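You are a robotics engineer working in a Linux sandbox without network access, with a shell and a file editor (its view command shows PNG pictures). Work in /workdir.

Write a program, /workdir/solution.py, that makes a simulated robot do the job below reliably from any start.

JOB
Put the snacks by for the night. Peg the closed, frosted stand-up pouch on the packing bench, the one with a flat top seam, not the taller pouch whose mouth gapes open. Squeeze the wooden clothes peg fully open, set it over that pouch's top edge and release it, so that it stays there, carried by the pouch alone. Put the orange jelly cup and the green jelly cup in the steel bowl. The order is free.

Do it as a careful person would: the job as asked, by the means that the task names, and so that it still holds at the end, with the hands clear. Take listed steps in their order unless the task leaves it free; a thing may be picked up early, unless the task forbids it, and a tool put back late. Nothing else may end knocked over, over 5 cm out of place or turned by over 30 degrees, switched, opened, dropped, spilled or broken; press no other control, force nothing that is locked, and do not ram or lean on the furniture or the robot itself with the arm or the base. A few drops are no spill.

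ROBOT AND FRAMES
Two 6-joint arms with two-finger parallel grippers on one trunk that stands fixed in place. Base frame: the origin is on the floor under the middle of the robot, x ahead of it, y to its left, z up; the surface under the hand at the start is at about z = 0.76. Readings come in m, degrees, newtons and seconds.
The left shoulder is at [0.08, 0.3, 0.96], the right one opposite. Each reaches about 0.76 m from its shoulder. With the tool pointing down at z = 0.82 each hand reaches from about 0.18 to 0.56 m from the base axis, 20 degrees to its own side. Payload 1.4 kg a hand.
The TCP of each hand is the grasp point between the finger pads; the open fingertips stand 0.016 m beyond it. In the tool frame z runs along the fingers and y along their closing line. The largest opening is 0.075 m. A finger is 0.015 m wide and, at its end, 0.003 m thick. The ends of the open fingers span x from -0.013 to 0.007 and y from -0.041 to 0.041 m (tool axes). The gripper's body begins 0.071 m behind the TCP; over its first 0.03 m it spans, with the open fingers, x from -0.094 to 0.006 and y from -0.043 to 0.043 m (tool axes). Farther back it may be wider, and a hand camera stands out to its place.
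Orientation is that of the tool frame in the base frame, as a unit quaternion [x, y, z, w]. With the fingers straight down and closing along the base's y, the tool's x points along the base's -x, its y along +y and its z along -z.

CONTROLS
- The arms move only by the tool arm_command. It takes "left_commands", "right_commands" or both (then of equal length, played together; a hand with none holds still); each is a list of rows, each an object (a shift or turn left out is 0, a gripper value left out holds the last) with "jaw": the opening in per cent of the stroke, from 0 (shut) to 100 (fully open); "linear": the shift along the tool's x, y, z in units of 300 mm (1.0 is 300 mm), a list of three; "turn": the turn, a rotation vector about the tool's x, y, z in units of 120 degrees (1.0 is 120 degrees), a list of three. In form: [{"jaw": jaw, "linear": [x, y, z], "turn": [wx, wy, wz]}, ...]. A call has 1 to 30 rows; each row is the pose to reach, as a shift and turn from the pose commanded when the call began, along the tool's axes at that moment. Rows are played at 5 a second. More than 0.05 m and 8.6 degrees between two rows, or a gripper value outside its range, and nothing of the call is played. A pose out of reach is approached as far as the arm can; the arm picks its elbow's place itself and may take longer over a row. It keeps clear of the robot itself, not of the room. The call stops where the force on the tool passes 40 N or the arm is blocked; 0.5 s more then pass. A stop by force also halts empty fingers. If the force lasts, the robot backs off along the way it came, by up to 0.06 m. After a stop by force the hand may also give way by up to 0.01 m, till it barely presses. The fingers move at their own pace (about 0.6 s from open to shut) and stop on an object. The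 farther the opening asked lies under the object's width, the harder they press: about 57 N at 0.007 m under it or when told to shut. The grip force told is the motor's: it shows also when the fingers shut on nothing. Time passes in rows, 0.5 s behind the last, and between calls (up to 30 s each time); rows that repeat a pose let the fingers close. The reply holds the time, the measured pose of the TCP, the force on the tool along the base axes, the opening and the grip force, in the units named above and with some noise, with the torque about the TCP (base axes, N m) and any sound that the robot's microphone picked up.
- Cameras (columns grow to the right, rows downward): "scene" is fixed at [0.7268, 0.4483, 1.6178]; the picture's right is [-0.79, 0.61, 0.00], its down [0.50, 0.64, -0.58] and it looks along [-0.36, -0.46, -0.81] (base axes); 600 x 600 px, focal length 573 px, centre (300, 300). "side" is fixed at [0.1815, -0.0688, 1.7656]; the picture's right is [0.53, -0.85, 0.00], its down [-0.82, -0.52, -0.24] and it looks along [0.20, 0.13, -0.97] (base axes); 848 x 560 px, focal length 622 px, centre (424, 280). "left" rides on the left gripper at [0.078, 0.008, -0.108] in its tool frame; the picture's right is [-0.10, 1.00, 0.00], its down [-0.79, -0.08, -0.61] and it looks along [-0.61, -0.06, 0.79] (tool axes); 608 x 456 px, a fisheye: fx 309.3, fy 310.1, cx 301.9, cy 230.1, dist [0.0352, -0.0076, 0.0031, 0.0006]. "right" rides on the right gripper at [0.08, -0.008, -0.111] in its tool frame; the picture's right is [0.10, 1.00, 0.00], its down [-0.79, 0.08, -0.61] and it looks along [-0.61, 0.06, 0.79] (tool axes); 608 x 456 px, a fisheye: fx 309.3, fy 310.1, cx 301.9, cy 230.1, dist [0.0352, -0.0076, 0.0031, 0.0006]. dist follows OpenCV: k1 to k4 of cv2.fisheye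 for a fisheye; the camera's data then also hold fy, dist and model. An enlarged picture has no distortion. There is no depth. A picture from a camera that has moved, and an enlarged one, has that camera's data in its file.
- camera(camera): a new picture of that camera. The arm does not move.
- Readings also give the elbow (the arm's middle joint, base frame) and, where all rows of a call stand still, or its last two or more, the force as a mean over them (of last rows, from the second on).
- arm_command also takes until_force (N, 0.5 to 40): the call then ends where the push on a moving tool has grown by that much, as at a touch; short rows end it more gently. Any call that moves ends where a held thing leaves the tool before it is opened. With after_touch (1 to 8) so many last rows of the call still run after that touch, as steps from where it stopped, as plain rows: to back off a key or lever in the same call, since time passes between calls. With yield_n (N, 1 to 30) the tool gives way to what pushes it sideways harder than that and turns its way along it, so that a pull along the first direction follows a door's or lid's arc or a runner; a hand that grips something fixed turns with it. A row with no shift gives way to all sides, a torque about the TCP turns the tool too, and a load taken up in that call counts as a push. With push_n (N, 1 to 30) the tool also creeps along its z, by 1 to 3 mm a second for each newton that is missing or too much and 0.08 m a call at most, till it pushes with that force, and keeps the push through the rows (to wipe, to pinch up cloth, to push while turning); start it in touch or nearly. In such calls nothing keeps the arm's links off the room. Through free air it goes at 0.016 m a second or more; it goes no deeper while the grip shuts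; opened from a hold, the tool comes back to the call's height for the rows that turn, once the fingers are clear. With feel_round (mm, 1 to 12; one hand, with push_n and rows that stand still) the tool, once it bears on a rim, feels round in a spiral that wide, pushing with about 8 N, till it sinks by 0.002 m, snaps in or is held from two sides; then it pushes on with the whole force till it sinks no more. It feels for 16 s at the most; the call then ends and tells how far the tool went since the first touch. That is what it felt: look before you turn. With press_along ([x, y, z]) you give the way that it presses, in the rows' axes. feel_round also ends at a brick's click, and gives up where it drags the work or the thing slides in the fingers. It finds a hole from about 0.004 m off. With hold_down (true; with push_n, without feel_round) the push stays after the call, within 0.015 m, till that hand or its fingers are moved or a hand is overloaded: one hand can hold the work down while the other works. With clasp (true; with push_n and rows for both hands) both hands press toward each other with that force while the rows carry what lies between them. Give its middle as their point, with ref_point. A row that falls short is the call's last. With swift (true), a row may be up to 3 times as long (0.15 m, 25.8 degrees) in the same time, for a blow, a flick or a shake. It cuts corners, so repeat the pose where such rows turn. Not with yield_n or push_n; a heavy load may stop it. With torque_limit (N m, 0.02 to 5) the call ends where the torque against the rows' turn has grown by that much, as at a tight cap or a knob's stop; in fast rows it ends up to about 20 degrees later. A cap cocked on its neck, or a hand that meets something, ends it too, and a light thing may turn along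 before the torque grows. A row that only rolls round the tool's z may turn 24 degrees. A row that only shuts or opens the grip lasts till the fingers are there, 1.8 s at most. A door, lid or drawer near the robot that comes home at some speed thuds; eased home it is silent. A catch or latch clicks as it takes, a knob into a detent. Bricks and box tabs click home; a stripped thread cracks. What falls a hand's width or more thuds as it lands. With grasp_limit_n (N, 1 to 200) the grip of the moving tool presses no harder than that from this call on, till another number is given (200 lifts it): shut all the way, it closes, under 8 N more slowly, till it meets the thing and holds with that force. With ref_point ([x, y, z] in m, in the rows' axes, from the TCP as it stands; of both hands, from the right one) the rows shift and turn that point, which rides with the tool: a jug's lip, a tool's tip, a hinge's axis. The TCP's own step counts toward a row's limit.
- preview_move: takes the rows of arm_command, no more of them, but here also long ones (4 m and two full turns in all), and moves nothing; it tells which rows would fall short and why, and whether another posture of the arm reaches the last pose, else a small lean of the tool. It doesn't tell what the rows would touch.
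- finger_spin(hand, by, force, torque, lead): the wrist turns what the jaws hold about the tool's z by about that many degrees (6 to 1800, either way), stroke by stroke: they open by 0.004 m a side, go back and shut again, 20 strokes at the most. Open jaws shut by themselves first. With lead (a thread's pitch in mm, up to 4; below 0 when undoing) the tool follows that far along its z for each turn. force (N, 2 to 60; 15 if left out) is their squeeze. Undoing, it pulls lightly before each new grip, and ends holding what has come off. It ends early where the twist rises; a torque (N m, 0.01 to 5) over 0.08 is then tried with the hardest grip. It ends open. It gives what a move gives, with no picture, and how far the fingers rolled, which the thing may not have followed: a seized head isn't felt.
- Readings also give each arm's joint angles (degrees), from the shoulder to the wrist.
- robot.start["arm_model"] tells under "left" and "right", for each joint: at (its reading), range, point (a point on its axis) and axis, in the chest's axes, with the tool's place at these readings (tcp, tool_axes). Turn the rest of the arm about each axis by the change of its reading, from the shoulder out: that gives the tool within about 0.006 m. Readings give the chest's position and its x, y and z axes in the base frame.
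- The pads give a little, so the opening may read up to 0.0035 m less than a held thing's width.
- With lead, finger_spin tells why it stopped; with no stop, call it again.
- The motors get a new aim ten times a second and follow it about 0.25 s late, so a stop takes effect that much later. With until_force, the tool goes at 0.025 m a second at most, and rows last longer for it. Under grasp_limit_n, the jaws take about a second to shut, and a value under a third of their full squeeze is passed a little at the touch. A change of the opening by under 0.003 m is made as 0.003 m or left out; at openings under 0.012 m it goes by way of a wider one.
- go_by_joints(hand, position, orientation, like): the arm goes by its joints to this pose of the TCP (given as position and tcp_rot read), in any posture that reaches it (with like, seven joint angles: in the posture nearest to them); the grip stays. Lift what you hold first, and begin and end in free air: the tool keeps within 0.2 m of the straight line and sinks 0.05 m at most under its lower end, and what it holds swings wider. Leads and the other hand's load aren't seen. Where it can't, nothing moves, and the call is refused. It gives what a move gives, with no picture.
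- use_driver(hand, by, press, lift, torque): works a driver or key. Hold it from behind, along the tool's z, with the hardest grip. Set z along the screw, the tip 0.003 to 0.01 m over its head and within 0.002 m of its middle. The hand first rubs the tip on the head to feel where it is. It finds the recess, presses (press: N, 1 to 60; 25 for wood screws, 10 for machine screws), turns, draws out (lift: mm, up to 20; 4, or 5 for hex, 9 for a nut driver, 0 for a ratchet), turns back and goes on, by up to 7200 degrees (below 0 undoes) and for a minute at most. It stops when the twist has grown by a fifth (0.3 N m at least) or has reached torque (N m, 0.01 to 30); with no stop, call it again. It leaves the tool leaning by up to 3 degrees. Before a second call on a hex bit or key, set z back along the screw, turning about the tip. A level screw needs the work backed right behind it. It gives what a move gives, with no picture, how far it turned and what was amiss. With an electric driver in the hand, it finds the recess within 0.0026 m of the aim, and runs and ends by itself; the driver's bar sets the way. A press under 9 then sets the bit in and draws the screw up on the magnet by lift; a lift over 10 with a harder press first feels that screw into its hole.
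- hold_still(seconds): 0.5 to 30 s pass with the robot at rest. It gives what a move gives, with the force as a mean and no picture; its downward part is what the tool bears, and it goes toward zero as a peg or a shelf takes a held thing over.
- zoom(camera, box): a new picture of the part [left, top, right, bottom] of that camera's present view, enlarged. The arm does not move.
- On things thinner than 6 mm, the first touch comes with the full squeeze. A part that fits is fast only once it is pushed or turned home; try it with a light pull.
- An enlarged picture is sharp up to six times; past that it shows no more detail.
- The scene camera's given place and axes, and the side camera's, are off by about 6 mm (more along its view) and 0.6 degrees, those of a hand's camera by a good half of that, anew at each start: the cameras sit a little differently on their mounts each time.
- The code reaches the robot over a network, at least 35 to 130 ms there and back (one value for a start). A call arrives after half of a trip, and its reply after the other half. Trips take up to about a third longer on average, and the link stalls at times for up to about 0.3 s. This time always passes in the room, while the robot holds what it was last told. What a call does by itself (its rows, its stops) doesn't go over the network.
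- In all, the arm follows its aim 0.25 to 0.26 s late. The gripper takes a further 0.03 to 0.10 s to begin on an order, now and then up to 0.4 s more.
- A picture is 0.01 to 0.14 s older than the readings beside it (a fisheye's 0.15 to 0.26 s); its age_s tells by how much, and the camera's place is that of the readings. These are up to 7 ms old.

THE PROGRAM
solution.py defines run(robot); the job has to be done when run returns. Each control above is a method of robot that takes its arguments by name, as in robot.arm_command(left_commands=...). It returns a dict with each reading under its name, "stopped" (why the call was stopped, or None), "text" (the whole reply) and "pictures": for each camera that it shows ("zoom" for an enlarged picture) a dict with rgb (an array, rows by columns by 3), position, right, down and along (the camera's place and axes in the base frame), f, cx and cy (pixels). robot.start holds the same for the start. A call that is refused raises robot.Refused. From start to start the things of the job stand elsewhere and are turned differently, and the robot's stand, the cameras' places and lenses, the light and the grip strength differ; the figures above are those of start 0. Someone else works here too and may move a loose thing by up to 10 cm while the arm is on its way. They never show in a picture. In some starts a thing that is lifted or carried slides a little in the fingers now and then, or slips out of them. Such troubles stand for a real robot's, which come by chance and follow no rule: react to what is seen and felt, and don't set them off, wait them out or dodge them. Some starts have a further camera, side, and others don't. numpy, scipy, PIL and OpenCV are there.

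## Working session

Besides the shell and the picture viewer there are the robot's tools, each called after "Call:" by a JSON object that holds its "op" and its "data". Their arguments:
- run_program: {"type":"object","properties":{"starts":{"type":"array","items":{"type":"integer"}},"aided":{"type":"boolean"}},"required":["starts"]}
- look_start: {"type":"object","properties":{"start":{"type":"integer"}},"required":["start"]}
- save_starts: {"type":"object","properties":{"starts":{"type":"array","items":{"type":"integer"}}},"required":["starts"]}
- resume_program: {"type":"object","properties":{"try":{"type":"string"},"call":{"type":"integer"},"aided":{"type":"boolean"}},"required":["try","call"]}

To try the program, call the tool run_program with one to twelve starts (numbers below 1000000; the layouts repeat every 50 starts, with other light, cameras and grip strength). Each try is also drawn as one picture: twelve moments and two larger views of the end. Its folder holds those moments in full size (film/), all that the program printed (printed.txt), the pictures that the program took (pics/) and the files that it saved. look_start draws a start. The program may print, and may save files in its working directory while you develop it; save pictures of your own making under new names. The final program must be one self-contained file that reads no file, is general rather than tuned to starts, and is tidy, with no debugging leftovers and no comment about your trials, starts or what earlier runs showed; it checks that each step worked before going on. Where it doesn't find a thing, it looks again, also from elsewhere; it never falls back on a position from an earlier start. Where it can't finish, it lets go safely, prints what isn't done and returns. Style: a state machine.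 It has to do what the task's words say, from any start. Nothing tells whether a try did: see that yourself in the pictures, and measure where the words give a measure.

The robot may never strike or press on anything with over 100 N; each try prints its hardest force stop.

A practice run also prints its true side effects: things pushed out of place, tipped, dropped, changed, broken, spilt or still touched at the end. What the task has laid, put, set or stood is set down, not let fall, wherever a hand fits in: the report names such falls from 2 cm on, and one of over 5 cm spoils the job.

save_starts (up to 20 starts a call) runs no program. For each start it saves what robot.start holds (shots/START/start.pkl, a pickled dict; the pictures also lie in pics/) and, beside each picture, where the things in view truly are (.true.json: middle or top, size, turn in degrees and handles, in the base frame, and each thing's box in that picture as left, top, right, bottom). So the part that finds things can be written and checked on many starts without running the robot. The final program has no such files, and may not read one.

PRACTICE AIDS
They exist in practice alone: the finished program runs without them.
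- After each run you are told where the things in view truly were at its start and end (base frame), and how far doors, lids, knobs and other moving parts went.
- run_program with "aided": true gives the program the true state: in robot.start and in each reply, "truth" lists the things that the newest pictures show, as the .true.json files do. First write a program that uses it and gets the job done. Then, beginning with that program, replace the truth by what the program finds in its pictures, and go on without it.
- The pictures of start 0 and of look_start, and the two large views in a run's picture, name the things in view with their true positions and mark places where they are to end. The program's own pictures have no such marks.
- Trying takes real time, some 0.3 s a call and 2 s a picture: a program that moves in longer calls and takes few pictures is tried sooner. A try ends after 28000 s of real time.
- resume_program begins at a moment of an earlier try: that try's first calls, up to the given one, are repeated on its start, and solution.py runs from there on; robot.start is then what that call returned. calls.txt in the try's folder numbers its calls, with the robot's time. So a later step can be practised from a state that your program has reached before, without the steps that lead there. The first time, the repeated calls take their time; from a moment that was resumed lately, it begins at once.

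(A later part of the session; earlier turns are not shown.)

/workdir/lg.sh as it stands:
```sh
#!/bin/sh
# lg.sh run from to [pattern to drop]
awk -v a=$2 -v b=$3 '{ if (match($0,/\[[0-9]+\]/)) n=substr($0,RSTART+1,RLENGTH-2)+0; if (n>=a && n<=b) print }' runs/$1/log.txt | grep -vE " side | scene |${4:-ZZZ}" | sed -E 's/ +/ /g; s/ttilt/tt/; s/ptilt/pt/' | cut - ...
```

Call:
{"op": "run_program", "data": {"starts": [1,7,13,19], "aided": true}}

```text
start 1: the program ran to its end; ended at 444 s after 278 calls; force stops 0; side effects: none; picture: runs/069_start1/film.png
truly, at the start (base frame, m): clothes peg jaw middle [0.332, 0.095, 0.769], turned to -0.0 degrees (shut 0.0, open 12.0); clothes peg middle [0.331, 0.1, 0.763], turned -82.0 degrees; green wafer roll pouch middle [0.551, 0.14, 0.84], turned -61.0 degrees; jelly cup middle [0.439, 0.164, 0.771], turned -100.0 degrees; steel mixing bowl middle [0.634, -0.133, 0.805], turned 24.0 degrees; jelly cup middle [0.386, -0.029, 0.771], turned 100.0 degrees; sealer timer dial middle [0.611, -0.415, 0.791], turned to 0.0 degrees (shut 0.0, open 240.0); memo pad middle [0.629, 0.28, 0.764], turned -110.0 degrees; clear wrapper middle [0.671, 0.311, 0.76], its own corners [[0.638, 0.349, 0.76], [0.63, 0.28, 0.76], [0.705, 0.272, 0.76], [0.712, 0.341, 0.76]], 100% lying open; sealer arm middle [0.763, -0.42, 0.902], turned to -0.0 degrees (shut 0.0, open 20.0); heat sealer middle [0.78, -0.42, 0.809], turned -90.0 degrees; tea carton flap middle [0.777, 0.162, 0.768], turned to 52.0 degrees (shut 0.0, open 88.0)
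truly, at the end (base frame, m): clothes peg jaw middle [0.435, 0.267, 0.765], turned to -0.0 degrees (shut 0.0, open 12.0); clothes peg middle [0.442, 0.27, 0.765], turned -107.0 degrees; green wafer roll pouch middle [0.551, 0.14, 0.84], turned -61.0 degrees; jelly cup middle [0.439, 0.164, 0.771], turned -100.0 degrees; steel mixing bowl middle [0.634, -0.133, 0.805], turned 24.0 degrees; jelly cup middle [0.386, -0.029, 0.771], turned 100.0 degrees; sealer timer dial middle [0.611, -0.415, 0.791], turned to 0.0 degrees (shut 0.0, open 240.0); memo pad middle [0.629, 0.28, 0.764], turned -110.0 degrees; clear wrapper middle [0.671, 0.311, 0.76], its own corners [[0.638, 0.349, 0.76], [0.63, 0.28, 0.76], [0.705, 0.272, 0.76], [0.712, 0.341, 0.76]], 100% lying open; sealer arm middle [0.763, -0.42, 0.902], turned to -0.0 degrees (shut 0.0, open 20.0)
truly, parts that move: clothes peg jaw turns from 0 (shut) to 12 (open) degrees: -0 at the start, -0 to 12 on the way, -0 at the end; sealer timer dial turns from 0 (shut) to 240 (open) degrees: 0 at the start, 0 to 0 on the way, 0 at the end; sealer arm turns from 0 (shut) to 20 (open) degrees: -0 at the start, -0 to -0 on the way, -0 at the end; tea carton flap turns from 0 (shut) to 88 (open) degrees: 52 at the start, 52 to 52 on the way, 52 at the end
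take: the peg is not where it was
hover: the pouch is not where it was
Not done: the peg on the closed pouch

start 7: the program ran to its end; ended at 232 s after 151 calls; force stops 0; side effects: none; picture: runs/069_start7/film.png
truly, at the start (base frame, m): clothes peg jaw middle [0.363, 0.069, 0.769], turned to -0.0 degrees (shut 0.0, open 12.0); clothes peg middle [0.367, 0.071, 0.763], turned -151.0 degrees; green wafer roll pouch middle [0.485, 0.106, 0.84], turned 63.0 degrees; jelly cup middle [0.306, 0.134, 0.771], turned -79.0 degrees; steel mixing bowl middle [0.578, -0.192, 0.805], turned -129.0 degrees; jelly cup middle [0.354, -0.072, 0.771], turned -92.0 degrees; memo pad middle [0.579, 0.28, 0.764], turned -110.0 degrees; sealer timer dial middle [0.561, -0.415, 0.791], turned to 0.0 degrees (shut 0.0, open 240.0); clear wrapper middle [0.621, 0.311, 0.76], its own corners [[0.588, 0.349, 0.76], [0.58, 0.28, 0.76], [0.655, 0.272, 0.76], [0.662, 0.341, 0.76]], 100% lying open; sealer arm middle [0.713, -0.42, 0.902], turned to -0.0 degrees (shut 0.0, open 20.0); heat sealer middle [0.73, -0.42, 0.809], turned -90.0 degrees; tea carton flap middle [0.727, 0.162, 0.768], turned to 52.0 degrees (shut 0.0, open 88.0); foil tea packet middle [0.795, 0.167, 0.77], turned 94.0 degrees; tea carton middle [0.793, 0.167, 0.772], turned 94.0 degrees
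truly, at the end (base frame, m): clothes peg jaw middle [0.468, 0.061, 0.948], turned to 3.8 degrees (shut 0.0, open 12.0); clothes peg middle [0.462, 0.064, 0.952], turned -121.0 degrees; green wafer roll pouch middle [0.487, 0.107, 0.84], turned 63.0 degrees; jelly cup middle [0.306, 0.134, 0.771], turned -79.0 degrees; steel mixing bowl middle [0.671, -0.223, 0.805], turned -129.0 degrees; jelly cup middle [0.354, -0.072, 0.771], turned -92.0 degrees; sealer timer dial middle [0.561, -0.415, 0.791], turned to 0.0 degrees (shut 0.0, open 240.0); memo pad middle [0.579, 0.28, 0.764], turned -110.0 degrees; sealer arm middle [0.713, -0.42, 0.902], turned to -0.0 degrees (shut 0.0, open 20.0); clear wrapper middle [0.621, 0.311, 0.76], its own corners [[0.588, 0.349, 0.76], [0.58, 0.28, 0.76], [0.655, 0.272, 0.76], [0.662, 0.341, 0.76]], 100% lying open
truly, parts that move: clothes peg jaw turns from 0 (shut) to 12 (open) degrees: -0 at the start, -0 to 12 on the way, 3.8 at the end; sealer timer dial turns from 0 (shut) to 240 (open) degrees: 0 at the start, 0 to 0 on the way, 0 at the end; sealer arm turns from 0 (shut) to 20 (open) degrees: -0 at the start, -0 to -0 on the way, -0 at the end; tea carton flap turns from 0 (shut) to 88 (open) degrees: 52 at the start, 52 to 52 on the way, 52 at the end
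   STOP stopped in row 5 (right hand): the held thing left the tool; the commanded pose is now the measured one
take: the peg is not in the right hand
All done.

start 13: the program ran to its end; ended at 264 s after 164 calls; force stops 0; side effects: none; picture: runs/069_start13/film.png
truly, at the start (base frame, m): clothes peg jaw middle [0.394, -0.039, 0.769], turned to -0.0 degrees (shut 0.0, open 12.0); clothes peg middle [0.392, -0.034, 0.763], turned -71.0 degrees; green wafer roll pouch middle [0.541, 0.08, 0.84], turned -28.0 degrees; jelly cup middle [0.502, 0.185, 0.771], turned 155.0 degrees; steel mixing bowl middle [0.761, -0.149, 0.805], turned -120.0 degrees; jelly cup middle [0.478, -0.247, 0.771], turned 105.0 degrees; sealer timer dial middle [0.611, -0.365, 0.791], turned to 0.0 degrees (shut 0.0, open 240.0); memo pad middle [0.629, 0.33, 0.764], turned -110.0 degrees; clear wrapper middle [0.671, 0.361, 0.76], its own corners [[0.638, 0.399, 0.76], [0.63, 0.33, 0.76], [0.705, 0.322, 0.76], [0.712, 0.391, 0.76]], 100% lying open; sealer arm middle [0.763, -0.37, 0.902], turned to -0.0 degrees (shut 0.0, open 20.0); heat sealer middle [0.78, -0.37, 0.809], turned -90.0 degrees; tea carton flap middle [0.777, 0.212, 0.768], turned to 52.0 degrees (shut 0.0, open 88.0)
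truly, at the end (base frame, m): clothes peg jaw middle [0.501, 0.097, 0.948], turned to 4.4 degrees (shut 0.0, open 12.0); clothes peg middle [0.504, 0.103, 0.953], turned 153.0 degrees; green wafer roll pouch middle [0.541, 0.08, 0.84], turned -28.0 degrees; jelly cup middle [0.502, 0.185, 0.771], turned 155.0 degrees; steel mixing bowl middle [0.761, -0.149, 0.805], turned -120.0 degrees; jelly cup middle [0.478, -0.247, 0.771], turned 105.0 degrees; sealer timer dial middle [0.611, -0.365, 0.791], turned to 0.0 degrees (shut 0.0, open 240.0); memo pad middle [0.629, 0.33, 0.764], turned -110.0 degrees; sealer arm middle [0.763, -0.37, 0.902], turned to -0.0 degrees (shut 0.0, open 20.0); clear wrapper middle [0.671, 0.361, 0.76], its own corners [[0.638, 0.399, 0.76], [0.63, 0.33, 0.76], [0.705, 0.322, 0.76], [0.712, 0.391, 0.76]], 100% lying open
truly, parts that move: clothes peg jaw turns from 0 (shut) to 12 (open) degrees: -0 at the start, -0 to 12 on the way, 4.4 at the end; sealer timer dial turns from 0 (shut) to 240 (open) degrees: 0 at the start, 0 to 0 on the way, 0 at the end; sealer arm turns from 0 (shut) to 20 (open) degrees: -0 at the start, -0 to -0 on the way, -0 at the end; tea carton flap turns from 0 (shut) to 88 (open) degrees: 52 at the start, 52 to 52 on the way, 52 at the end
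take: the fingers do not get to the peg
All done.

start 19: the program ran to its end; ended at 352 s after 316 calls; force stops 0; side effects: none; picture: runs/069_start19/film.png
truly, at the start (base frame, m): clothes peg jaw middle [0.447, 0.04, 0.769], turned to -0.0 degrees (shut 0.0, open 12.0); clothes peg middle [0.451, 0.042, 0.763], turned -154.0 degrees; green wafer roll pouch middle [0.554, 0.132, 0.84], turned 96.0 degrees; jelly cup middle [0.358, 0.133, 0.771], turned -118.0 degrees; steel mixing bowl middle [0.704, -0.132, 0.805], turned 143.0 degrees; jelly cup middle [0.433, -0.022, 0.771], turned 2.0 degrees; sealer timer dial middle [0.561, -0.365, 0.791], turned to 0.0 degrees (shut 0.0, open 240.0); memo pad middle [0.579, 0.33, 0.764], turned -110.0 degrees; clear wrapper middle [0.621, 0.361, 0.76], its own corners [[0.588, 0.399, 0.76], [0.58, 0.33, 0.76], [0.655, 0.322, 0.76], [0.662, 0.391, 0.76]], 100% lying open; sealer arm middle [0.713, -0.37, 0.902], turned to -0.0 degrees (shut 0.0, open 20.0); heat sealer middle [0.73, -0.37, 0.809], turned -90.0 degrees; tea carton flap middle [0.727, 0.212, 0.768], turned to 52.0 degrees (shut 0.0, open 88.0); foil tea packet middle [0.795, 0.217, 0.77], turned 94.0 degrees; tea carton middle [0.793, 0.217, 0.772], turned 94.0 degrees
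truly, at the end (base frame, m): clothes peg jaw middle [0.378, 0.287, 0.765], turned to -0.0 degrees (shut 0.0, open 12.0); clothes peg middle [0.371, 0.282, 0.765], turned -19.0 degrees; green wafer roll pouch middle [0.554, 0.132, 0.84], turned 96.0 degrees; jelly cup middle [0.358, 0.133, 0.771], turned -118.0 degrees; steel mixing bowl middle [0.704, -0.132, 0.805], turned 143.0 degrees; jelly cup middle [0.433, -0.022, 0.771], turned 2.0 degrees; sealer timer dial middle [0.561, -0.365, 0.791], turned to 0.0 degrees (shut 0.0, open 240.0); memo pad middle [0.579, 0.33, 0.764], turned -110.0 degrees; sealer arm middle [0.713, -0.37, 0.902], turned to -0.0 degrees (shut 0.0, open 20.0); clear wrapper middle [0.621, 0.361, 0.76], its own corners [[0.588, 0.399, 0.76], [0.58, 0.33, 0.76], [0.655, 0.322, 0.76], [0.662, 0.391, 0.76]], 100% lying open
truly, parts that move: clothes peg jaw turns from 0 (shut) to 12 (open) degrees: -0 at the start, -0 to 12 on the way, -0 at the end; sealer timer dial turns from 0 (shut) to 240 (open) degrees: 0 at the start, 0 to 0 on the way, 0 at the end; sealer arm turns from 0 (shut) to 20 (open) degrees: -0 at the start, -0 to -0 on the way, -0 at the end; tea carton flap turns from 0 (shut) to 88 (open) degrees: 52 at the start, 52 to 52 on the way, 52 at the end
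ot get to the peg
take: the fingers do not get to the peg
   STOP stopped in row 14 (left hand): the held thing left the tool; the commanded pose is now the measured one
hover: the left arm stopped: stopped in row 14 (left hand): the held thing left the tool; the commanded pose is now the measured one
take: the fingers do not get to the peg
take: the fingers do not get to the peg
take: the fingers do not get to the peg
take: the fingers do not get to the peg
Not done: the peg on the closed pouch
```

```bash
cd /workdir; cat > st.sh <<'EOF'
#!/bin/sh
# st.sh run: states, troubles and grips in one line each
grep -E "^\[|^[a-z]|STOP|grip .*\(0," runs/$1/log.txt | grep -vE "CHOOSE|PREPARE" | sed -E "s/ t=[0-9.]+//; s/\['.*'\]//; s/; the commanded.*//; s/ +/ /g; s/ F=.*//" | tr '\n' '|' | fold -w 4000; echo
EOF
chmod +x st.sh; for s in 1 7 13 19; do echo == $s; ./st.sh 069_start$s; done
```

```text
== 1
[9] INSPECT None|[19] TAKE left|take: the peg is not where it was|[22] RECOVER left|[28] INSPECT left|[39] TAKE left| [52] grip left (0, 200) -> 0.0087|[53] RELAY left|[67] INSPECT left|[78] TAKE left| [88] grip left (0, 200) -> 0.0076|[90] HOVER left|[102] FEEL_EDGE left|[117] HOVER left|[127] FEEL_EDGE left|[142] HOVER left|[152] FEEL_EDGE left|[159] HOVER left|[169] FEEL_EDGE left|[174] HOVER left|[185] FEEL_EDGE left|[192] HOVER left|[203] FEEL_EDGE left|[206] HOVER left|[216] FEEL_EDGE left|[225] HOVER left|[235] FEEL_EDGE left|[238] HOVER left|[250] FEEL_EDGE left|[257] HOVER left|hover: the pouch is not where it was|[264] RECOVER left|[269] GIVE_UP left|
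== 7
[9] INSPECT None|[18] TAKE right| [35] grip left (0, 200) -> 0.0088|[36] RELAY left|[55] INSPECT left|[65] TAKE right| [78] grip right (0, 200) -> 0.0079| STOP stopped in row 5 (right hand): the held thing left the tool|take: the peg is not in the right hand|[79] RECOVER right|[86] INSPECT right|[96] TAKE right| [110] grip right (0, 200) -> 0.0081|[112] HOVER right|[125] FEEL_EDGE right|[138] STRADDLE right|[141] LET_GO right| [142] grip right (0, 28) -> 0.0077| [143] grip right (0, 14) -> 0.0077| [144] grip right (0, 6) -> 0.0099|[147] CHECK_PEG right|
== 13
[9] INSPECT None|[18] TAKE left| [35] grip left (0, 200) -> 0.0089|[36] RELAY left|[51] INSPECT left|[60] TAKE left|take: the fingers do not get to the peg|[83] RECOVER left|[91] INSPECT left|[100] TAKE left| [115] grip left (0, 200) -> 0.0078|[117] HOVER left|[128] FEEL_EDGE left|[151] STRADDLE left|[154] LET_GO left| [155] grip left (0, 28) -> 0.0081| [156] grip left (0, 14) -> 0.0092| [157] grip left (0, 6) -> 0.01|[160] CHECK_PEG left|
== 19
[9] INSPECT None|[19] TAKE left| [31] grip left (0, 200) -> 0.0087|[32] RELAY left|[47] INSPECT left|[56] TAKE left|take: the fingers do not get to the peg|[79] RECOVER left|[86] INSPECT left|[95] TAKE left|take: the fingers do not get to the peg|[118] RECOVER left|[125] INSPECT left|[134] TAKE left| [155] grip left (0, 200) -> 0.0074|[157] HOVER left| STOP stopped in row 14 (left hand): the held thing left the tool|hover: the left arm stopped: stopped in row 14 (left hand): the held thing left the tool|[158] RECOVER left|[165] INSPECT left|[175] TAKE left|take: the fingers do not get to the peg|[197] RECOVER left|[204] INSPECT left|[214] TAKE left|take: the fingers do not get to the peg|[236] RECOVER left|[243] INSPECT left|[253] TAKE left|take: the fingers do not get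 to the peg|[275] RECOVER left|[282] INSPECT left|[292] TAKE left|take: the fingers do not get to the peg|[314] GIVE_UP left|
```

```bash
cd /workdir && ./lg.sh 069_start19 56 79 'onto_bench|vantage|fork' 190 | awk '!/#/ || (++k%2)' | cut -c1-150; echo; ./lg.sh 069_start1 78 160 'onto_bench|vantage|fork|pouch q|line left' 190 | cut -c1-150
```

```text
[56] t=61.9 TAKE ['peg'] left
 [57] grip left (0.028,) -> 0.0277 F=0.0
 [59] #35 left peg q=0.97 at [392.5 226.4 752. ] err [ 2.5 4.4 -16. ] yaw 0.5 tt 90 intool [31.6 2.2 86.1] up [-5.7 56.9 -3.4]
 [60] line left left [-1.3 -0.6 -0.7 0.2 -0.1 0.2] F=[-7.1, 0.3, -0.1] w=0.0277
 [61] #37 left peg q=0.99 at [390.2 225.2 750.7] err [ 0.2 3.2 -17.3] yaw 0.4 tt 90 intool [16.2 -0.8 71.4] up [-5.4 57. -1.5]
 [62] line left left [-9.6 -5.9 -3. 2.1 -3.2 0.8] F=[7.0, 1.2, -2.0] w=0.0277
 [63] line left left [ 0.9 0.7 2.3 -0.5 0.5 0.1] F=[4.9, -0.1, -2.2] w=0.0277
 [64] #39 left peg q=0.99 at [388.9 225.8 753.2] err [ -1.1 3.8 -14.8] yaw 0.6 tt 90 intool [17.9 1.9 42.9] up [-6.4 56.9 -1.5]
 [65] line left left [ 0.8 -0.6 1.6 -0.1 -0.2 0.1] F=[5.6, 0.7, 0.9] w=0.0276
 [66] #41 left peg q=0.98 at [386.9 223.5 752.6] err [ -3.1 1.5 -15.4] yaw 0.4 tt 90 intool [17.5 -1.7 26.3] up [-6.1 56.9 -2.6]
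 [67] line left left [-0.2 1.3 2.6 -0.3 0.7 -0.2] F=[4.8, 2.1, -1.8] w=0.0276
 [68] #43 left peg q=0.97 at [387. 223.2 753.4] err [ -3. 1.2 -14.6] yaw 0.3 tt 90 intool [15. 0.4 24.6] up [-4.9 57.1 -1.6]
 [69] line left left [-2.3 1. 0.8 -0.2 0.1 0. ] F=[-3.8, 0.8, 2.2] w=0.0277
 [70] #45 left peg q=0.97 at [386.5 223.7 752.6] err [ -3.5 1.7 -15.4] yaw 0.3 tt 90 intool [12.5 1.4 24.1] up [-5. 57.1 -1. ]
 [71] line left left [-0.9 -0.3 1.2 0.1 -0.5 -0.3] F=[-5.5, -1.3, 3.7] w=0.0277
 [72] #47 left peg q=0.98 at [386.6 225.6 752.1] err [ -3.4 3.6 -15.9] yaw 0.5 tt 90 intool [12.4 1. 24. ] up [-5.3 57. -1. ]
 [73] line left left [-2. 1.3 2. -0.3 -0.4 -0. ] F=[2.6, 0.1, 2.4] w=0.0277
 [74] #49 left peg q=0.98 at [387.2 226. 752.5] err [ -2.8 4. -15.5] yaw 0.5 tt 90 intool [12.2 1.2 23.9] up [-4.5 57.1 -1.2]
 [75] line left left [-2.3 0.6 0.3 -0.3 -0.4 0.2] F=[1.7, 0.0, 5.9] w=0.0277
 [76] #51 left peg q=0.98 at [386.8 226.6 751.5] err [ -3.2 4.6 -16.5] yaw 0.6 tt 90 intool [12.1 1.3 23.8] up [-5.7 57. -1. ]
 [77] line left left [-2. 1. 0.7 -0.2 -0.3 -0.2] F=[0.9, -1.4, 4.6] w=0.0277
 [78] #53 left peg q=0.97 at [386.9 227. 751.3] err [ -3.1 5. -16.7] yaw 0.4 tt 90 intool [12.2 1. 23.7] up [-4.6 57.1 -1.2]
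 [79] line left left [-2.1 0.6 1.4 -0.2 -0.5 -0.1] F=[-0.7, -2.2, 4.9] w=0.0277
take: the fingers do not get to the peg
[79] t=95.0 RECOVER ['peg'] left

[78] t=88.8 TAKE ['peg'] left
 [79] grip left (0.028,) -> 0.0277 F=0.0
 [81] #61 left peg q=0.98 at [427.1 275.6 765. ] err [-5.9 -3.4 -3. ] yaw -2.1 tt 90 intool [14.7 5.1 75.1] up [-0.9 57.3 0.3]
 [81] #62 left peg q=0.95 at [427.1 275.7 766.4] err [-5.9 -3.3 -1.6] yaw -1.9 tt 90 intool [15.4 5.1 73.8] up [-3.2 57.1 -2.8]
 [83] #63 left peg q=0.98 at [426.8 275.6 765.7] err [-6.2 -3.4 -2.3] yaw -2.2 tt 90 intool [15.5 -0.2 72.6] up [-1.4 57.3 -0.1]
 [83] #64 left peg q=0.98 at [426.8 275.6 765.7] err [-6.2 -3.4 -2.3] yaw -2.2 tt 90 intool [15.5 -0.2 72.7] up [-1.4 57.3 -0.1]
 [85] #65 left peg q=0.99 at [426.3 274.6 766.8] err [-6.7 -4.4 -1.2] yaw -2.2 tt 90 intool [17.2 0.7 43.7] up [-1.8 57.2 -2.6]
 [85] #66 left peg q=0.99 at [426.3 274.6 766.7] err [-6.7 -4.4 -1.3] yaw -2.2 tt 90 intool [17.2 0.7 43.7] up [-1.8 57.2 -2.6]
 [87] #67 left peg q=0.99 at [426. 274.8 766.1] err [-7. -4.2 -1.9] yaw -2.3 tt 90 intool [14.1 0. 24.3] up [-2. 57.3 -1.1]
 [87] #68 left peg q=0.99 at [426. 274.8 766.1] err [-7. -4.2 -1.9] yaw -2.3 tt 90 intool [14.1 0. 24.4] up [-2. 57.3 -1.1]
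 SOUND ['heard: thud']
 [88] grip left (0, 200) -> 0.0076 F=53.9
 [90] #69 left peg q=0.86 at [421.9 278.8 806.2] err [-6.1 -2.2 -1.8] yaw -8.0 tt 89 intool [15.1 0.2 24.9] up [-4.8 57.1 -1. ]
[90] t=111.6 HOVER ['peg'] left
 [93] #70 left peg q=0.95 at [496.8 209.2 993.9] err [ 6.8 -1.8 -2.1] yaw -54.9 tt 98 intool [16.3 -0.7 25.3] up [-57.3 1.5 0. ]
 [94] see_mouth [-89.7 -13.3 34.3] tip -2.2 lean -1.7 skew -3.3 w=0.0076 | pivot est [-88.6 -11.9 34.3] true [-91.8 -12.5 37. ] jaw 12.0 pt 0
 [96] #72 left peg q=0.85 at [532.1 181.5 978.3] err [ 6.1 -1.5 -1.7] yaw -101.1 tt 97 intool [16. -0.7 24.5] up [-57.3 1.4 1.5]
 [97] see_mouth [-48.5 3.1 19.6] tip -0.8 lean -1.8 skew -0.6 w=0.0076 | pivot est [-47.4 3.6 19.6] true [-49.9 3.9 20. ] jaw 12.0 pt 0
 [100] #74 left peg q=0.82 at [536.1 180.4 969.7] err [ 6.1 1.4 -1.3] yaw 166.4 tt 96 intool [16. -0.7 24.8] up [-57.2 -1.6 2.3]
 [101] see_mouth [-41.4 5.5 10.2] tip -0.7 lean 1.4 skew 0.8 w=0.0076 | pivot est [-42.3 6. 10.2] true [-44.9 4.4 11. ] jaw 12.0 pt 0
[102] t=131.7 FEEL_EDGE ['peg'] left
 [103] see_mouth [-46.1 8.3 12.1] tip 0.4 lean 0.3 skew -0.3 w=0.0076 | pivot est [-46.4 8. 12.1] true [-49.2 7. 13. ] jaw 12.0 pt 0
 [105] see_mouth [-42.4 2.5 8. ] tip 0.8 lean 0.0 skew 0.3 w=0.0076 | pivot est [-42.4 2. 8. ] true [-45.6 1.3 8. ] jaw 12.0 pt 0
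 [105] dab [-2.3 8.1] -> [ 2.5 8. 930.9] edge 0.0
 [107] see_mouth [-43.3 3.1 8.4] tip 1.1 lean -0.1 skew 0.1 w=0.0076 | pivot est [-43.2 2.4 8.4] true [-46.5 1.8 9. ] jaw 12.0 pt 0
 [107] dab [1.7 1.5] -> [ 3.1 8.4 931.5] edge 0.0
 [109] see_mouth [-43.1 6.1 6.7] tip 1.4 lean 0.3 skew 0.1 w=0.0076 | pivot est [-43.2 5.2 6.6] true [-45.8 4.9 7. ] jaw 12.0 pt 0
 [109] dab [1.4 1.5] -> [ 6.1 6.7 929.1] edge 0.0
 [111] see_mouth [-41.7 4.6 5.8] tip 1.2 lean 0.5 skew 0.1 w=0.0076 | pivot est [-42. 3.9 5.8] true [-45.4 3.5 7. ] jaw 12.0 pt 0
 [111] dab [-0. 1.5] -> [ 4.6 5.8 929.4] edge 0.0
 [113] see_mouth [-43.4 6.1 5.9] tip 1.7 lean 0.2 skew 0.3 w=0.0076 | pivot est [-43.5 5.1 5.9] true [-45.8 4.9 6. ] jaw 12.0 pt 0
 [113] dab [0.7 1.5] -> [ 6.1 5.9 928.1] edge 0.0
 [115] see_mouth [-42.2 6.1 3.8] tip 1.6 lean 0.4 skew 0.4 w=0.0076 | pivot est [-42.5 5. 3.8] true [-44.9 4.4 4. ] jaw 12.0 pt 0
 [115] dab [-0.1 1.5] -> [ 6.1 3.8 926.1] edge 0.0
[117] t=176.1 HOVER ['peg'] left
 [119] #83 left peg q=0.95 at [512.6 218.5 981. ] err [ 6.6 1.5 -1. ] yaw -20.2 tt 101 intool [18.3 -0.7 25.6] up [-57.2 3. -2.2]
 [120] see_mouth [-87.9 2.1 21.1] tip -4.6 lean -3.5 skew 0.1 w=0.0072 | pivot est [-85.7 4.9 20.9] true [-89.9 4. 23. ] jaw 12.0 pt 0
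 [123] #85 left peg q=0.87 at [533.7 183.4 978.7] err [ 5.7 -1.6 -1.3] yaw -175.8 tt 96 intool [18.3 -1.3 25.9] up [-57.2 -1. 2.3]
 [124] see_mouth [-46.3 6.6 18.9] tip -0.2 lean 0.8 skew -0.8 w=0.0072 | pivot est [-46.8 6.7 18.9] true [-50.5 6.7 21. ] jaw 12.0 pt 0
 [126] #87 left peg q=0.80 at [534.3 181.5 972.1] err [ 6.3 -1.5 -0.9] yaw -124.9 tt 96 intool [18. -1.2 25.5] up [-57.2 0.9 2.6]
 [127] see_mouth [-46.1 5.4 13.1] tip 0.4 lean -1.2 skew -0.2 w=0.0072 | pivot est [-45.4 5.1 13.1] true [-48.8 5.6 14. ] jaw 12.0 pt 0
[127] t=183.1 FEEL_EDGE ['peg'] left
 [128] see_mouth [-45.4 5.3 12.6] tip 0.4 lean -1.1 skew -0.3 w=0.0072 | pivot est [-44.6 5. 12.6] true [-48.8 5.6 14. ] jaw 12.0 pt 0
 [130] see_mouth [-41.5 4.2 6.9] tip 0.9 lean -1.2 skew 0.7 w=0.0072 | pivot est [-40.8 3.7 6.9] true [-44.1 3.8 7. ] jaw 12.0 pt 0
 [130] dab [0.7 8.6] -> [ 4.2 6.9 928.6] edge 0.0
 [132] see_mouth [-42.8 4. 3.5] tip 0.7 lean -1.3 skew 0.5 w=0.0072 | pivot est [-42. 3.6 3.4] true [-45.4 3.5 4. ] jaw 12.0 pt 0
 [132] dab [0.9 1.5] -> [ 4. 3.5 926.2] edge 0.0
 [134] see_mouth [-42.1 5.9 2.6] tip 0.7 lean -1.0 skew 0.7 w=0.0072 | pivot est [-41.5 5.4 2.6] true [-44.4 5.2 3. ] jaw 12.0 pt 0
 [134] dab [1. 1.5] -> [ 5.9 2.6 925.5] edge 0.0
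 [136] see_mouth [-42.3 5.2 1.4] tip 0.9 lean -1.2 skew 0.6 w=0.0072 | pivot est [-41.5 4.6 1.4] true [-44.9 4.4 2. ] jaw 12.0 pt 0
 [136] dab [0.1 1.5] -> [ 5.2 1.4 923.7] edge 0.0
 [138] see_mouth [-42.6 6.2 -0.7] tip 0.9 lean -1.1 skew 0.7 w=0.0072 | pivot est [-41.9 5.6 -0.7] true [-44.4 5.2 0. ] jaw 12.0 pt 0
 [138] dab [0.4 1.5] -> [ 6.2 -0.7 922.2] edge 0.0
 [140] see_mouth [-40.7 7.9 -0.6] tip 1.5 lean -0.7 skew 0.6 w=0.0072 | pivot est [-40.3 6.9 -0.6] true [-43.3 6.9 0. ] jaw 12.0 pt 0
 [140] dab [-0.1 1.5] -> [ 7.9 -0.6 922.2] edge 0.0
[142] t=228.3 HOVER ['peg'] left
 [144] #96 left peg q=0.83 at [512.6 219.3 984.8] err [ 6.6 0.3 -1.2] yaw -60.6 tt 98 intool [18.5 -0.9 25.6] up [-57.3 1. 0. ]
 [145] see_mouth [-87.7 3.8 25. ] tip -2.5 lean -1.5 skew -0.5 w=0.0072 | pivot est [-86.8 5.4 25. ] true [-90.7 4.5 27. ] jaw 12.0 pt 0
 [148] #98 left peg q=0.77 at [534.1 182.7 978.4] err [ 6.1 -1.3 -1.6] yaw -144.3 tt 96 intool [18.6 -0.8 25.2] up [-57.2 0.2 2.5]
 [149] see_mouth [-46.2 5.7 18.9] tip 0.2 lean -0.4 skew -0.2 w=0.0072 | pivot est [-46. 5.6 18.9] true [-49.7 6.1 20. ] jaw 12.0 pt 0
 [151] #100 left peg q=0.78 at [535.1 183.6 972. ] err [ 6.1 0.6 -1. ] yaw -141.9 tt 96 intool [18.5 -0.7 25.2] up [-57.2 0.4 2.4]
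 [152] see_mouth [-44.2 6.1 12.3] tip -0.2 lean -0.7 skew 0.1 w=0.0072 | pivot est [-43.8 6.2 12.3] true [-48.8 5.6 14. ] jaw 12.0 pt 0
[152] t=235.3 FEEL_EDGE ['peg'] left
 [153] see_mouth [-45.1 6.2 13.1] tip -0.3 lean -0.8 skew 0.2 w=0.0072 | pivot est [-44.6 6.3 13. ] true [-48.8 5.6 14. ] jaw 12.0 pt 0
 [155] see_mouth [-44.1 7.2 4.8] tip 0.5 lean -0.5 skew 0.5 w=0.0072 | pivot est [-43.8 6.9 4.8] true [-46.6 5.4 5. ] jaw 12.0 pt 0
 [155] dab [-0.2 9.1] -> [ 7.2 4.8 927.4] edge 0.0
 [157] see_mouth [-42.4 5.2 2. ] tip 0.3 lean -0.2 skew 0.3 w=0.0072 | pivot est [-42.3 5. 2. ] true [-45.8 4.9 3. ] jaw 12.0 pt 0
 [157] dab [-0.6 1.5] -> [ 5.2 2. 925.1] edge 0.0
[159] t=256.3 HOVER ['peg'] left
```

```bash
cd /workdir && for s in 7 13; do grep -E "peg q|see_mouth|^\[.*(HOVER|FEEL|STRAD|LET)|grip .*\(0," runs/069_start$s/log.txt | awk '/HOVER/{p=1} p' | grep -vE " side | scene " | sed -E 's/ +/ /g; s/ at \[[^]]*\] err \[[^]]*\] yaw [^ ]* ttilt [0-9]*//; s/pivot est \[[^]]*\]//; s/jaw 12.0 ptilt/pt/' | cut -c1-130; echo; done; grep -E "peg q" runs/069_start1/log.txt | grep -vE " side | scene " | awk '{n=substr($1,2)+0} n>90' | sed -E 's/ +/ /g; s/ at \[[^]]*\] err \[[^]]*\] yaw [^ ]* ttilt [0-9]*//' | cut -c1-70 | awk 'NR%3==0'; ./lg.sh 069_start1 257 270 | cut -c1-140
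```

```text
[112] t=147.0 HOVER ['peg'] right
 [115] #73 right peg q=0.96 intool [18.8 -0.5 26.1] up [-57.2 2.6 2.9]
 [116] see_mouth [-101.1 -15.5 27.7] tip 3.7 lean -1.2 skew 0.7 w=0.0075 |  true [-101.4 -17.1 28. ] pt 0
 [118] #75 right peg q=0.95 intool [18.9 -0.3 25.7] up [-57.2 3.1 -0.8]
 [119] see_mouth [-45.1 4.5 16. ] tip -0.1 lean -1.7 skew -0.6 w=0.0075 |  true [-44.6 5.2 17. ] pt 0
 [122] #77 right peg q=1.00 intool [18.4 -0.5 25. ] up [-57.2 3.2 -0.7]
 [123] see_mouth [-47. 7.2 11.7] tip -0.1 lean -2.2 skew -0.2 w=0.0075 |  true [-45.8 8. 11. ] pt 0
[125] t=168.6 FEEL_EDGE ['peg'] right
 [126] see_mouth [-42.6 8.3 13.5] tip -0.3 lean 0.6 skew -0.5 w=0.0075 |  true [-44. 8.8 13. ] pt 0
 [128] see_mouth [-43.8 6.1 5.1] tip -0.6 lean 0.7 skew -0.3 w=0.0075 |  true [-45.4 7. 3. ] pt 0
 [130] see_mouth [-43.5 5.4 3.3] tip -0.7 lean 0.8 skew -0.5 w=0.0075 |  true [-44.1 6.5 3. ] pt 0
 [132] see_mouth [-42.7 5.6 0.6] tip -0.7 lean 1.0 skew -0.6 w=0.0075 |  true [-44.1 6.5 0. ] pt 0
 [134] see_mouth [-43.2 5.2 0. ] tip -0.7 lean 0.9 skew -0.3 w=0.0075 |  true [-45. 6.1 0. ] pt 0
 [136] see_mouth [-42.4 6.3 0.4] tip -1.1 lean 1.3 skew -0.0 w=0.0075 |  true [-44.1 6.5 0. ] pt 0
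 [138] see_mouth [-42.6 7.3 0.5] tip -1.3 lean 1.6 skew 0.8 w=0.0075 |  true [-45.2 7.8 0. ] pt 0
[138] t=205.4 STRADDLE ['peg'] right
 [139] see_mouth [-42.5 7.3 0.5] tip -1.4 lean 1.5 skew 0.9 w=0.0075 |  true [-45.2 7.8 0. ] pt 0
 [141] see_mouth [-46.2 1.1 -3. ] tip -1.1 lean 1.5 skew 1.1 w=0.0073 |  true [-49.2 1.8 -4. ] pt 0
[141] t=212.0 LET_GO ['peg'] right
 [142] grip right (0, 28) -> 0.0077 F=28.6
 [143] grip right (0, 14) -> 0.0077 F=17.2
 [144] grip right (0, 6) -> 0.0099 F=8.4
 [149] #88 right peg q=0.67 intool [24.9 -3. 58.1] up [-57.3 -0.1 -0.1]

[117] t=152.6 HOVER ['peg'] left
 [120] #85 left peg q=0.67 intool [16. -0.6 25.1] up [-57.3 -1.9 0.5]
 [121] see_mouth [-88.6 0.1 40.2] tip 4.4 lean 1.6 skew 4.2 w=0.0078 |  true [-90.9 -3. 40. ] pt 0
 [123] #87 left peg q=0.67 intool [16.1 -0.4 25.2] up [-57.2 -0.3 -3.7]
 [124] see_mouth [-47.9 8. 15.2] tip -0.1 lean 0.1 skew 0.3 w=0.0078 |  true [-48.6 8.1 16. ] pt 0
 [126] #89 left peg q=0.70 intool [16.1 -0.2 25.2] up [-57.2 -0.1 -3.9]
 [127] see_mouth [-47. 7.5 11.2] tip -0.2 lean -0.3 skew -0.3 w=0.0078 |  true [-48.2 7.2 12. ] pt 0
[128] t=170.6 FEEL_EDGE ['peg'] left
 [129] see_mouth [-44.5 7.2 10.5] tip 0.1 lean 0.1 skew 0.0 w=0.0078 |  true [-45.9 7.2 12. ] pt 0
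 [131] see_mouth [-39.8 1.6 11.2] tip 0.3 lean 1.2 skew 0.7 w=0.0078 |  true [-42. 1.2 12. ] pt 0
 [133] see_mouth [-39.9 3.6 9.8] tip 0.3 lean 1.2 skew 0.2 w=0.0078 |  true [-42. 3.5 10. ] pt 0
 [135] see_mouth [-40.3 4.6 8.1] tip 0.4 lean 1.1 skew 0.1 w=0.0078 |  true [-42.4 4.4 9. ] pt 0
 [137] see_mouth [-40.5 6.8 6.3] tip 0.4 lean 1.2 skew 0.1 w=0.0081 |  true [-41.9 5.7 7. ] pt 0
 [139] see_mouth [-39.8 5.6 4.5] tip 0.5 lean 1.5 skew 0.2 w=0.0081 |  true [-41.9 5.7 5. ] pt 0
 [141] see_mouth [-39.7 5.6 1.6] tip 0.7 lean 1.5 skew 0.1 w=0.0081 |  true [-42.8 5.3 2. ] pt 0
 [143] see_mouth [-40.3 6.2 1.5] tip 0.3 lean 1.4 skew 0.3 w=0.0078 |  true [-41.9 5.7 2. ] pt 0
 [145] see_mouth [-38.5 6.2 -0.2] tip 0.5 lean 2.0 skew 0.1 w=0.0078 |  true [-41. 6.1 0. ] pt 0
 [147] see_mouth [-39. 5.6 -0. ] tip 0.4 lean 1.9 skew 0.2 w=0.0078 |  true [-40.6 5.2 0. ] pt 0
 [149] see_mouth [-36.9 6.5 0. ] tip 0.4 lean 2.6 skew 0.1 w=0.0078 |  true [-39.7 5.7 0. ] pt 0
 [151] see_mouth [-36.9 6.4 0.1] tip 0.5 lean 2.5 skew 0.1 w=0.0078 |  true [-39.7 5.7 0. ] pt 0
[151] t=238.0 STRADDLE ['peg'] left
 [152] see_mouth [-36.8 6.4 0.2] tip 0.5 lean 2.5 skew 0.1 w=0.0078 |  true [-39.7 5.7 0. ] pt 0
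 [154] see_mouth [-40.7 -0.4 -2.4] tip 0.5 lean 1.5 skew 0.8 w=0.0078 |  true [-43.4 -0.5 -3. ] pt 0
[154] t=244.6 LET_GO ['peg'] left
 [155] grip left (0, 28) -> 0.0081 F=32.0
 [156] grip left (0, 14) -> 0.0092 F=16.7
 [157] grip left (0, 6) -> 0.01 F=8.7
 [162] #105 left peg q=0.42 intool [23.5 0.5 53.4] up [-56.8 -1.1 -7.7]

 [100] #74 left peg q=0.82 intool [16. -0.7 24.8] up [-57.2 -1.6 2.3]
 [126] #87 left peg q=0.80 intool [18. -1.2 25.5] up [-57.2 0.9 2.6]
 [151] #100 left peg q=0.78 intool [18.5 -0.7 25.2] up [-57.2 0.4 2.4]
 [167] #109 left peg q=0.80 intool [18.5 -0.9 25.4] up [-57.2 1. 2.6]
 [182] #117 left peg q=0.78 intool [18.5 -0.7 25.4] up [-57.3 1. 2. ]
 [202] #126 left peg q=0.75 intool [18.5 -1. 25.9] up [-57.2 -0.1 2.5]
 [214] #133 left peg q=0.71 intool [18. -1. 25.8] up [-57.2 0.8 3.6]
 [233] #143 left peg q=0.68 intool [18.3 -1. 26.4] up [-57.2 1.6 2.5]
 [248] #150 left peg q=0.72 intool [18.5 -1.3 26.9] up [-57.2 3.3 2.4]
 [257] line left left [-6. -0.1 -1.8 -0.2 -0.3 0.4] F=[-0.5, -1.0, -2.5] w=0.0068
[257] t=410.1 HOVER ['peg'] left
 [259] #155 left peg q=0.63 at [512.4 225.6 986.5] err [ 6.4 -0.4 -1.5] yaw -143.9 tt 98 intool [19.4 -1. 27. ] up [-57.3 0.7 1.2]
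 [260] #156 left pouch q=0.75 at [556.5 142.1 868.5] err [5.5 2.1 4. ] yaw -0.9 tt 0 intool [ 91.5 -5.9 159.7] up [ 0.6 3. 57.2]
 [260] see_mouth [-93.8 8.9 28.2] tip -1.7 lean -1.4 skew 0.9 w=0.0068 | pivot est [-92.9 10. 28.2] true [-97.5 8.7 28. ] jaw 12.0 pt 0
 [261] line left left [3.6 0.8 1.2 0.1 0.1 0.2] F=[0.0, -0.1, 1.0] w=0.0068
 [262] line left left [-1. 0.7 -0.9 0.4 0.2 -0.1] F=[0.3, 1.1, 1.2] w=0.0068
 [263] #157 left peg q=0.66 at [533.8 182.2 975.7] err [ 5.8 -2.8 -0.3] yaw 160.9 tt 96 intool [19.3 -0.9 26.7] up [-57.2 -0.4 3.2]
 [264] #158 left pouch q=0.31 at [556.2 139.5 867.1] err [ 5.2 -0.5 2.6] yaw -1.4 tt 0 intool [103. -9.4 110.6] up [-0.4 3.6 57.2]
hover: the pouch is not where it was
[264] t=416.2 RECOVER ['peg'] left
[265] t=423.4 CHOOSE ['peg'] left
[269] t=423.4 GIVE_UP ['peg'] left
 [269] onto_bench left -1.36
```

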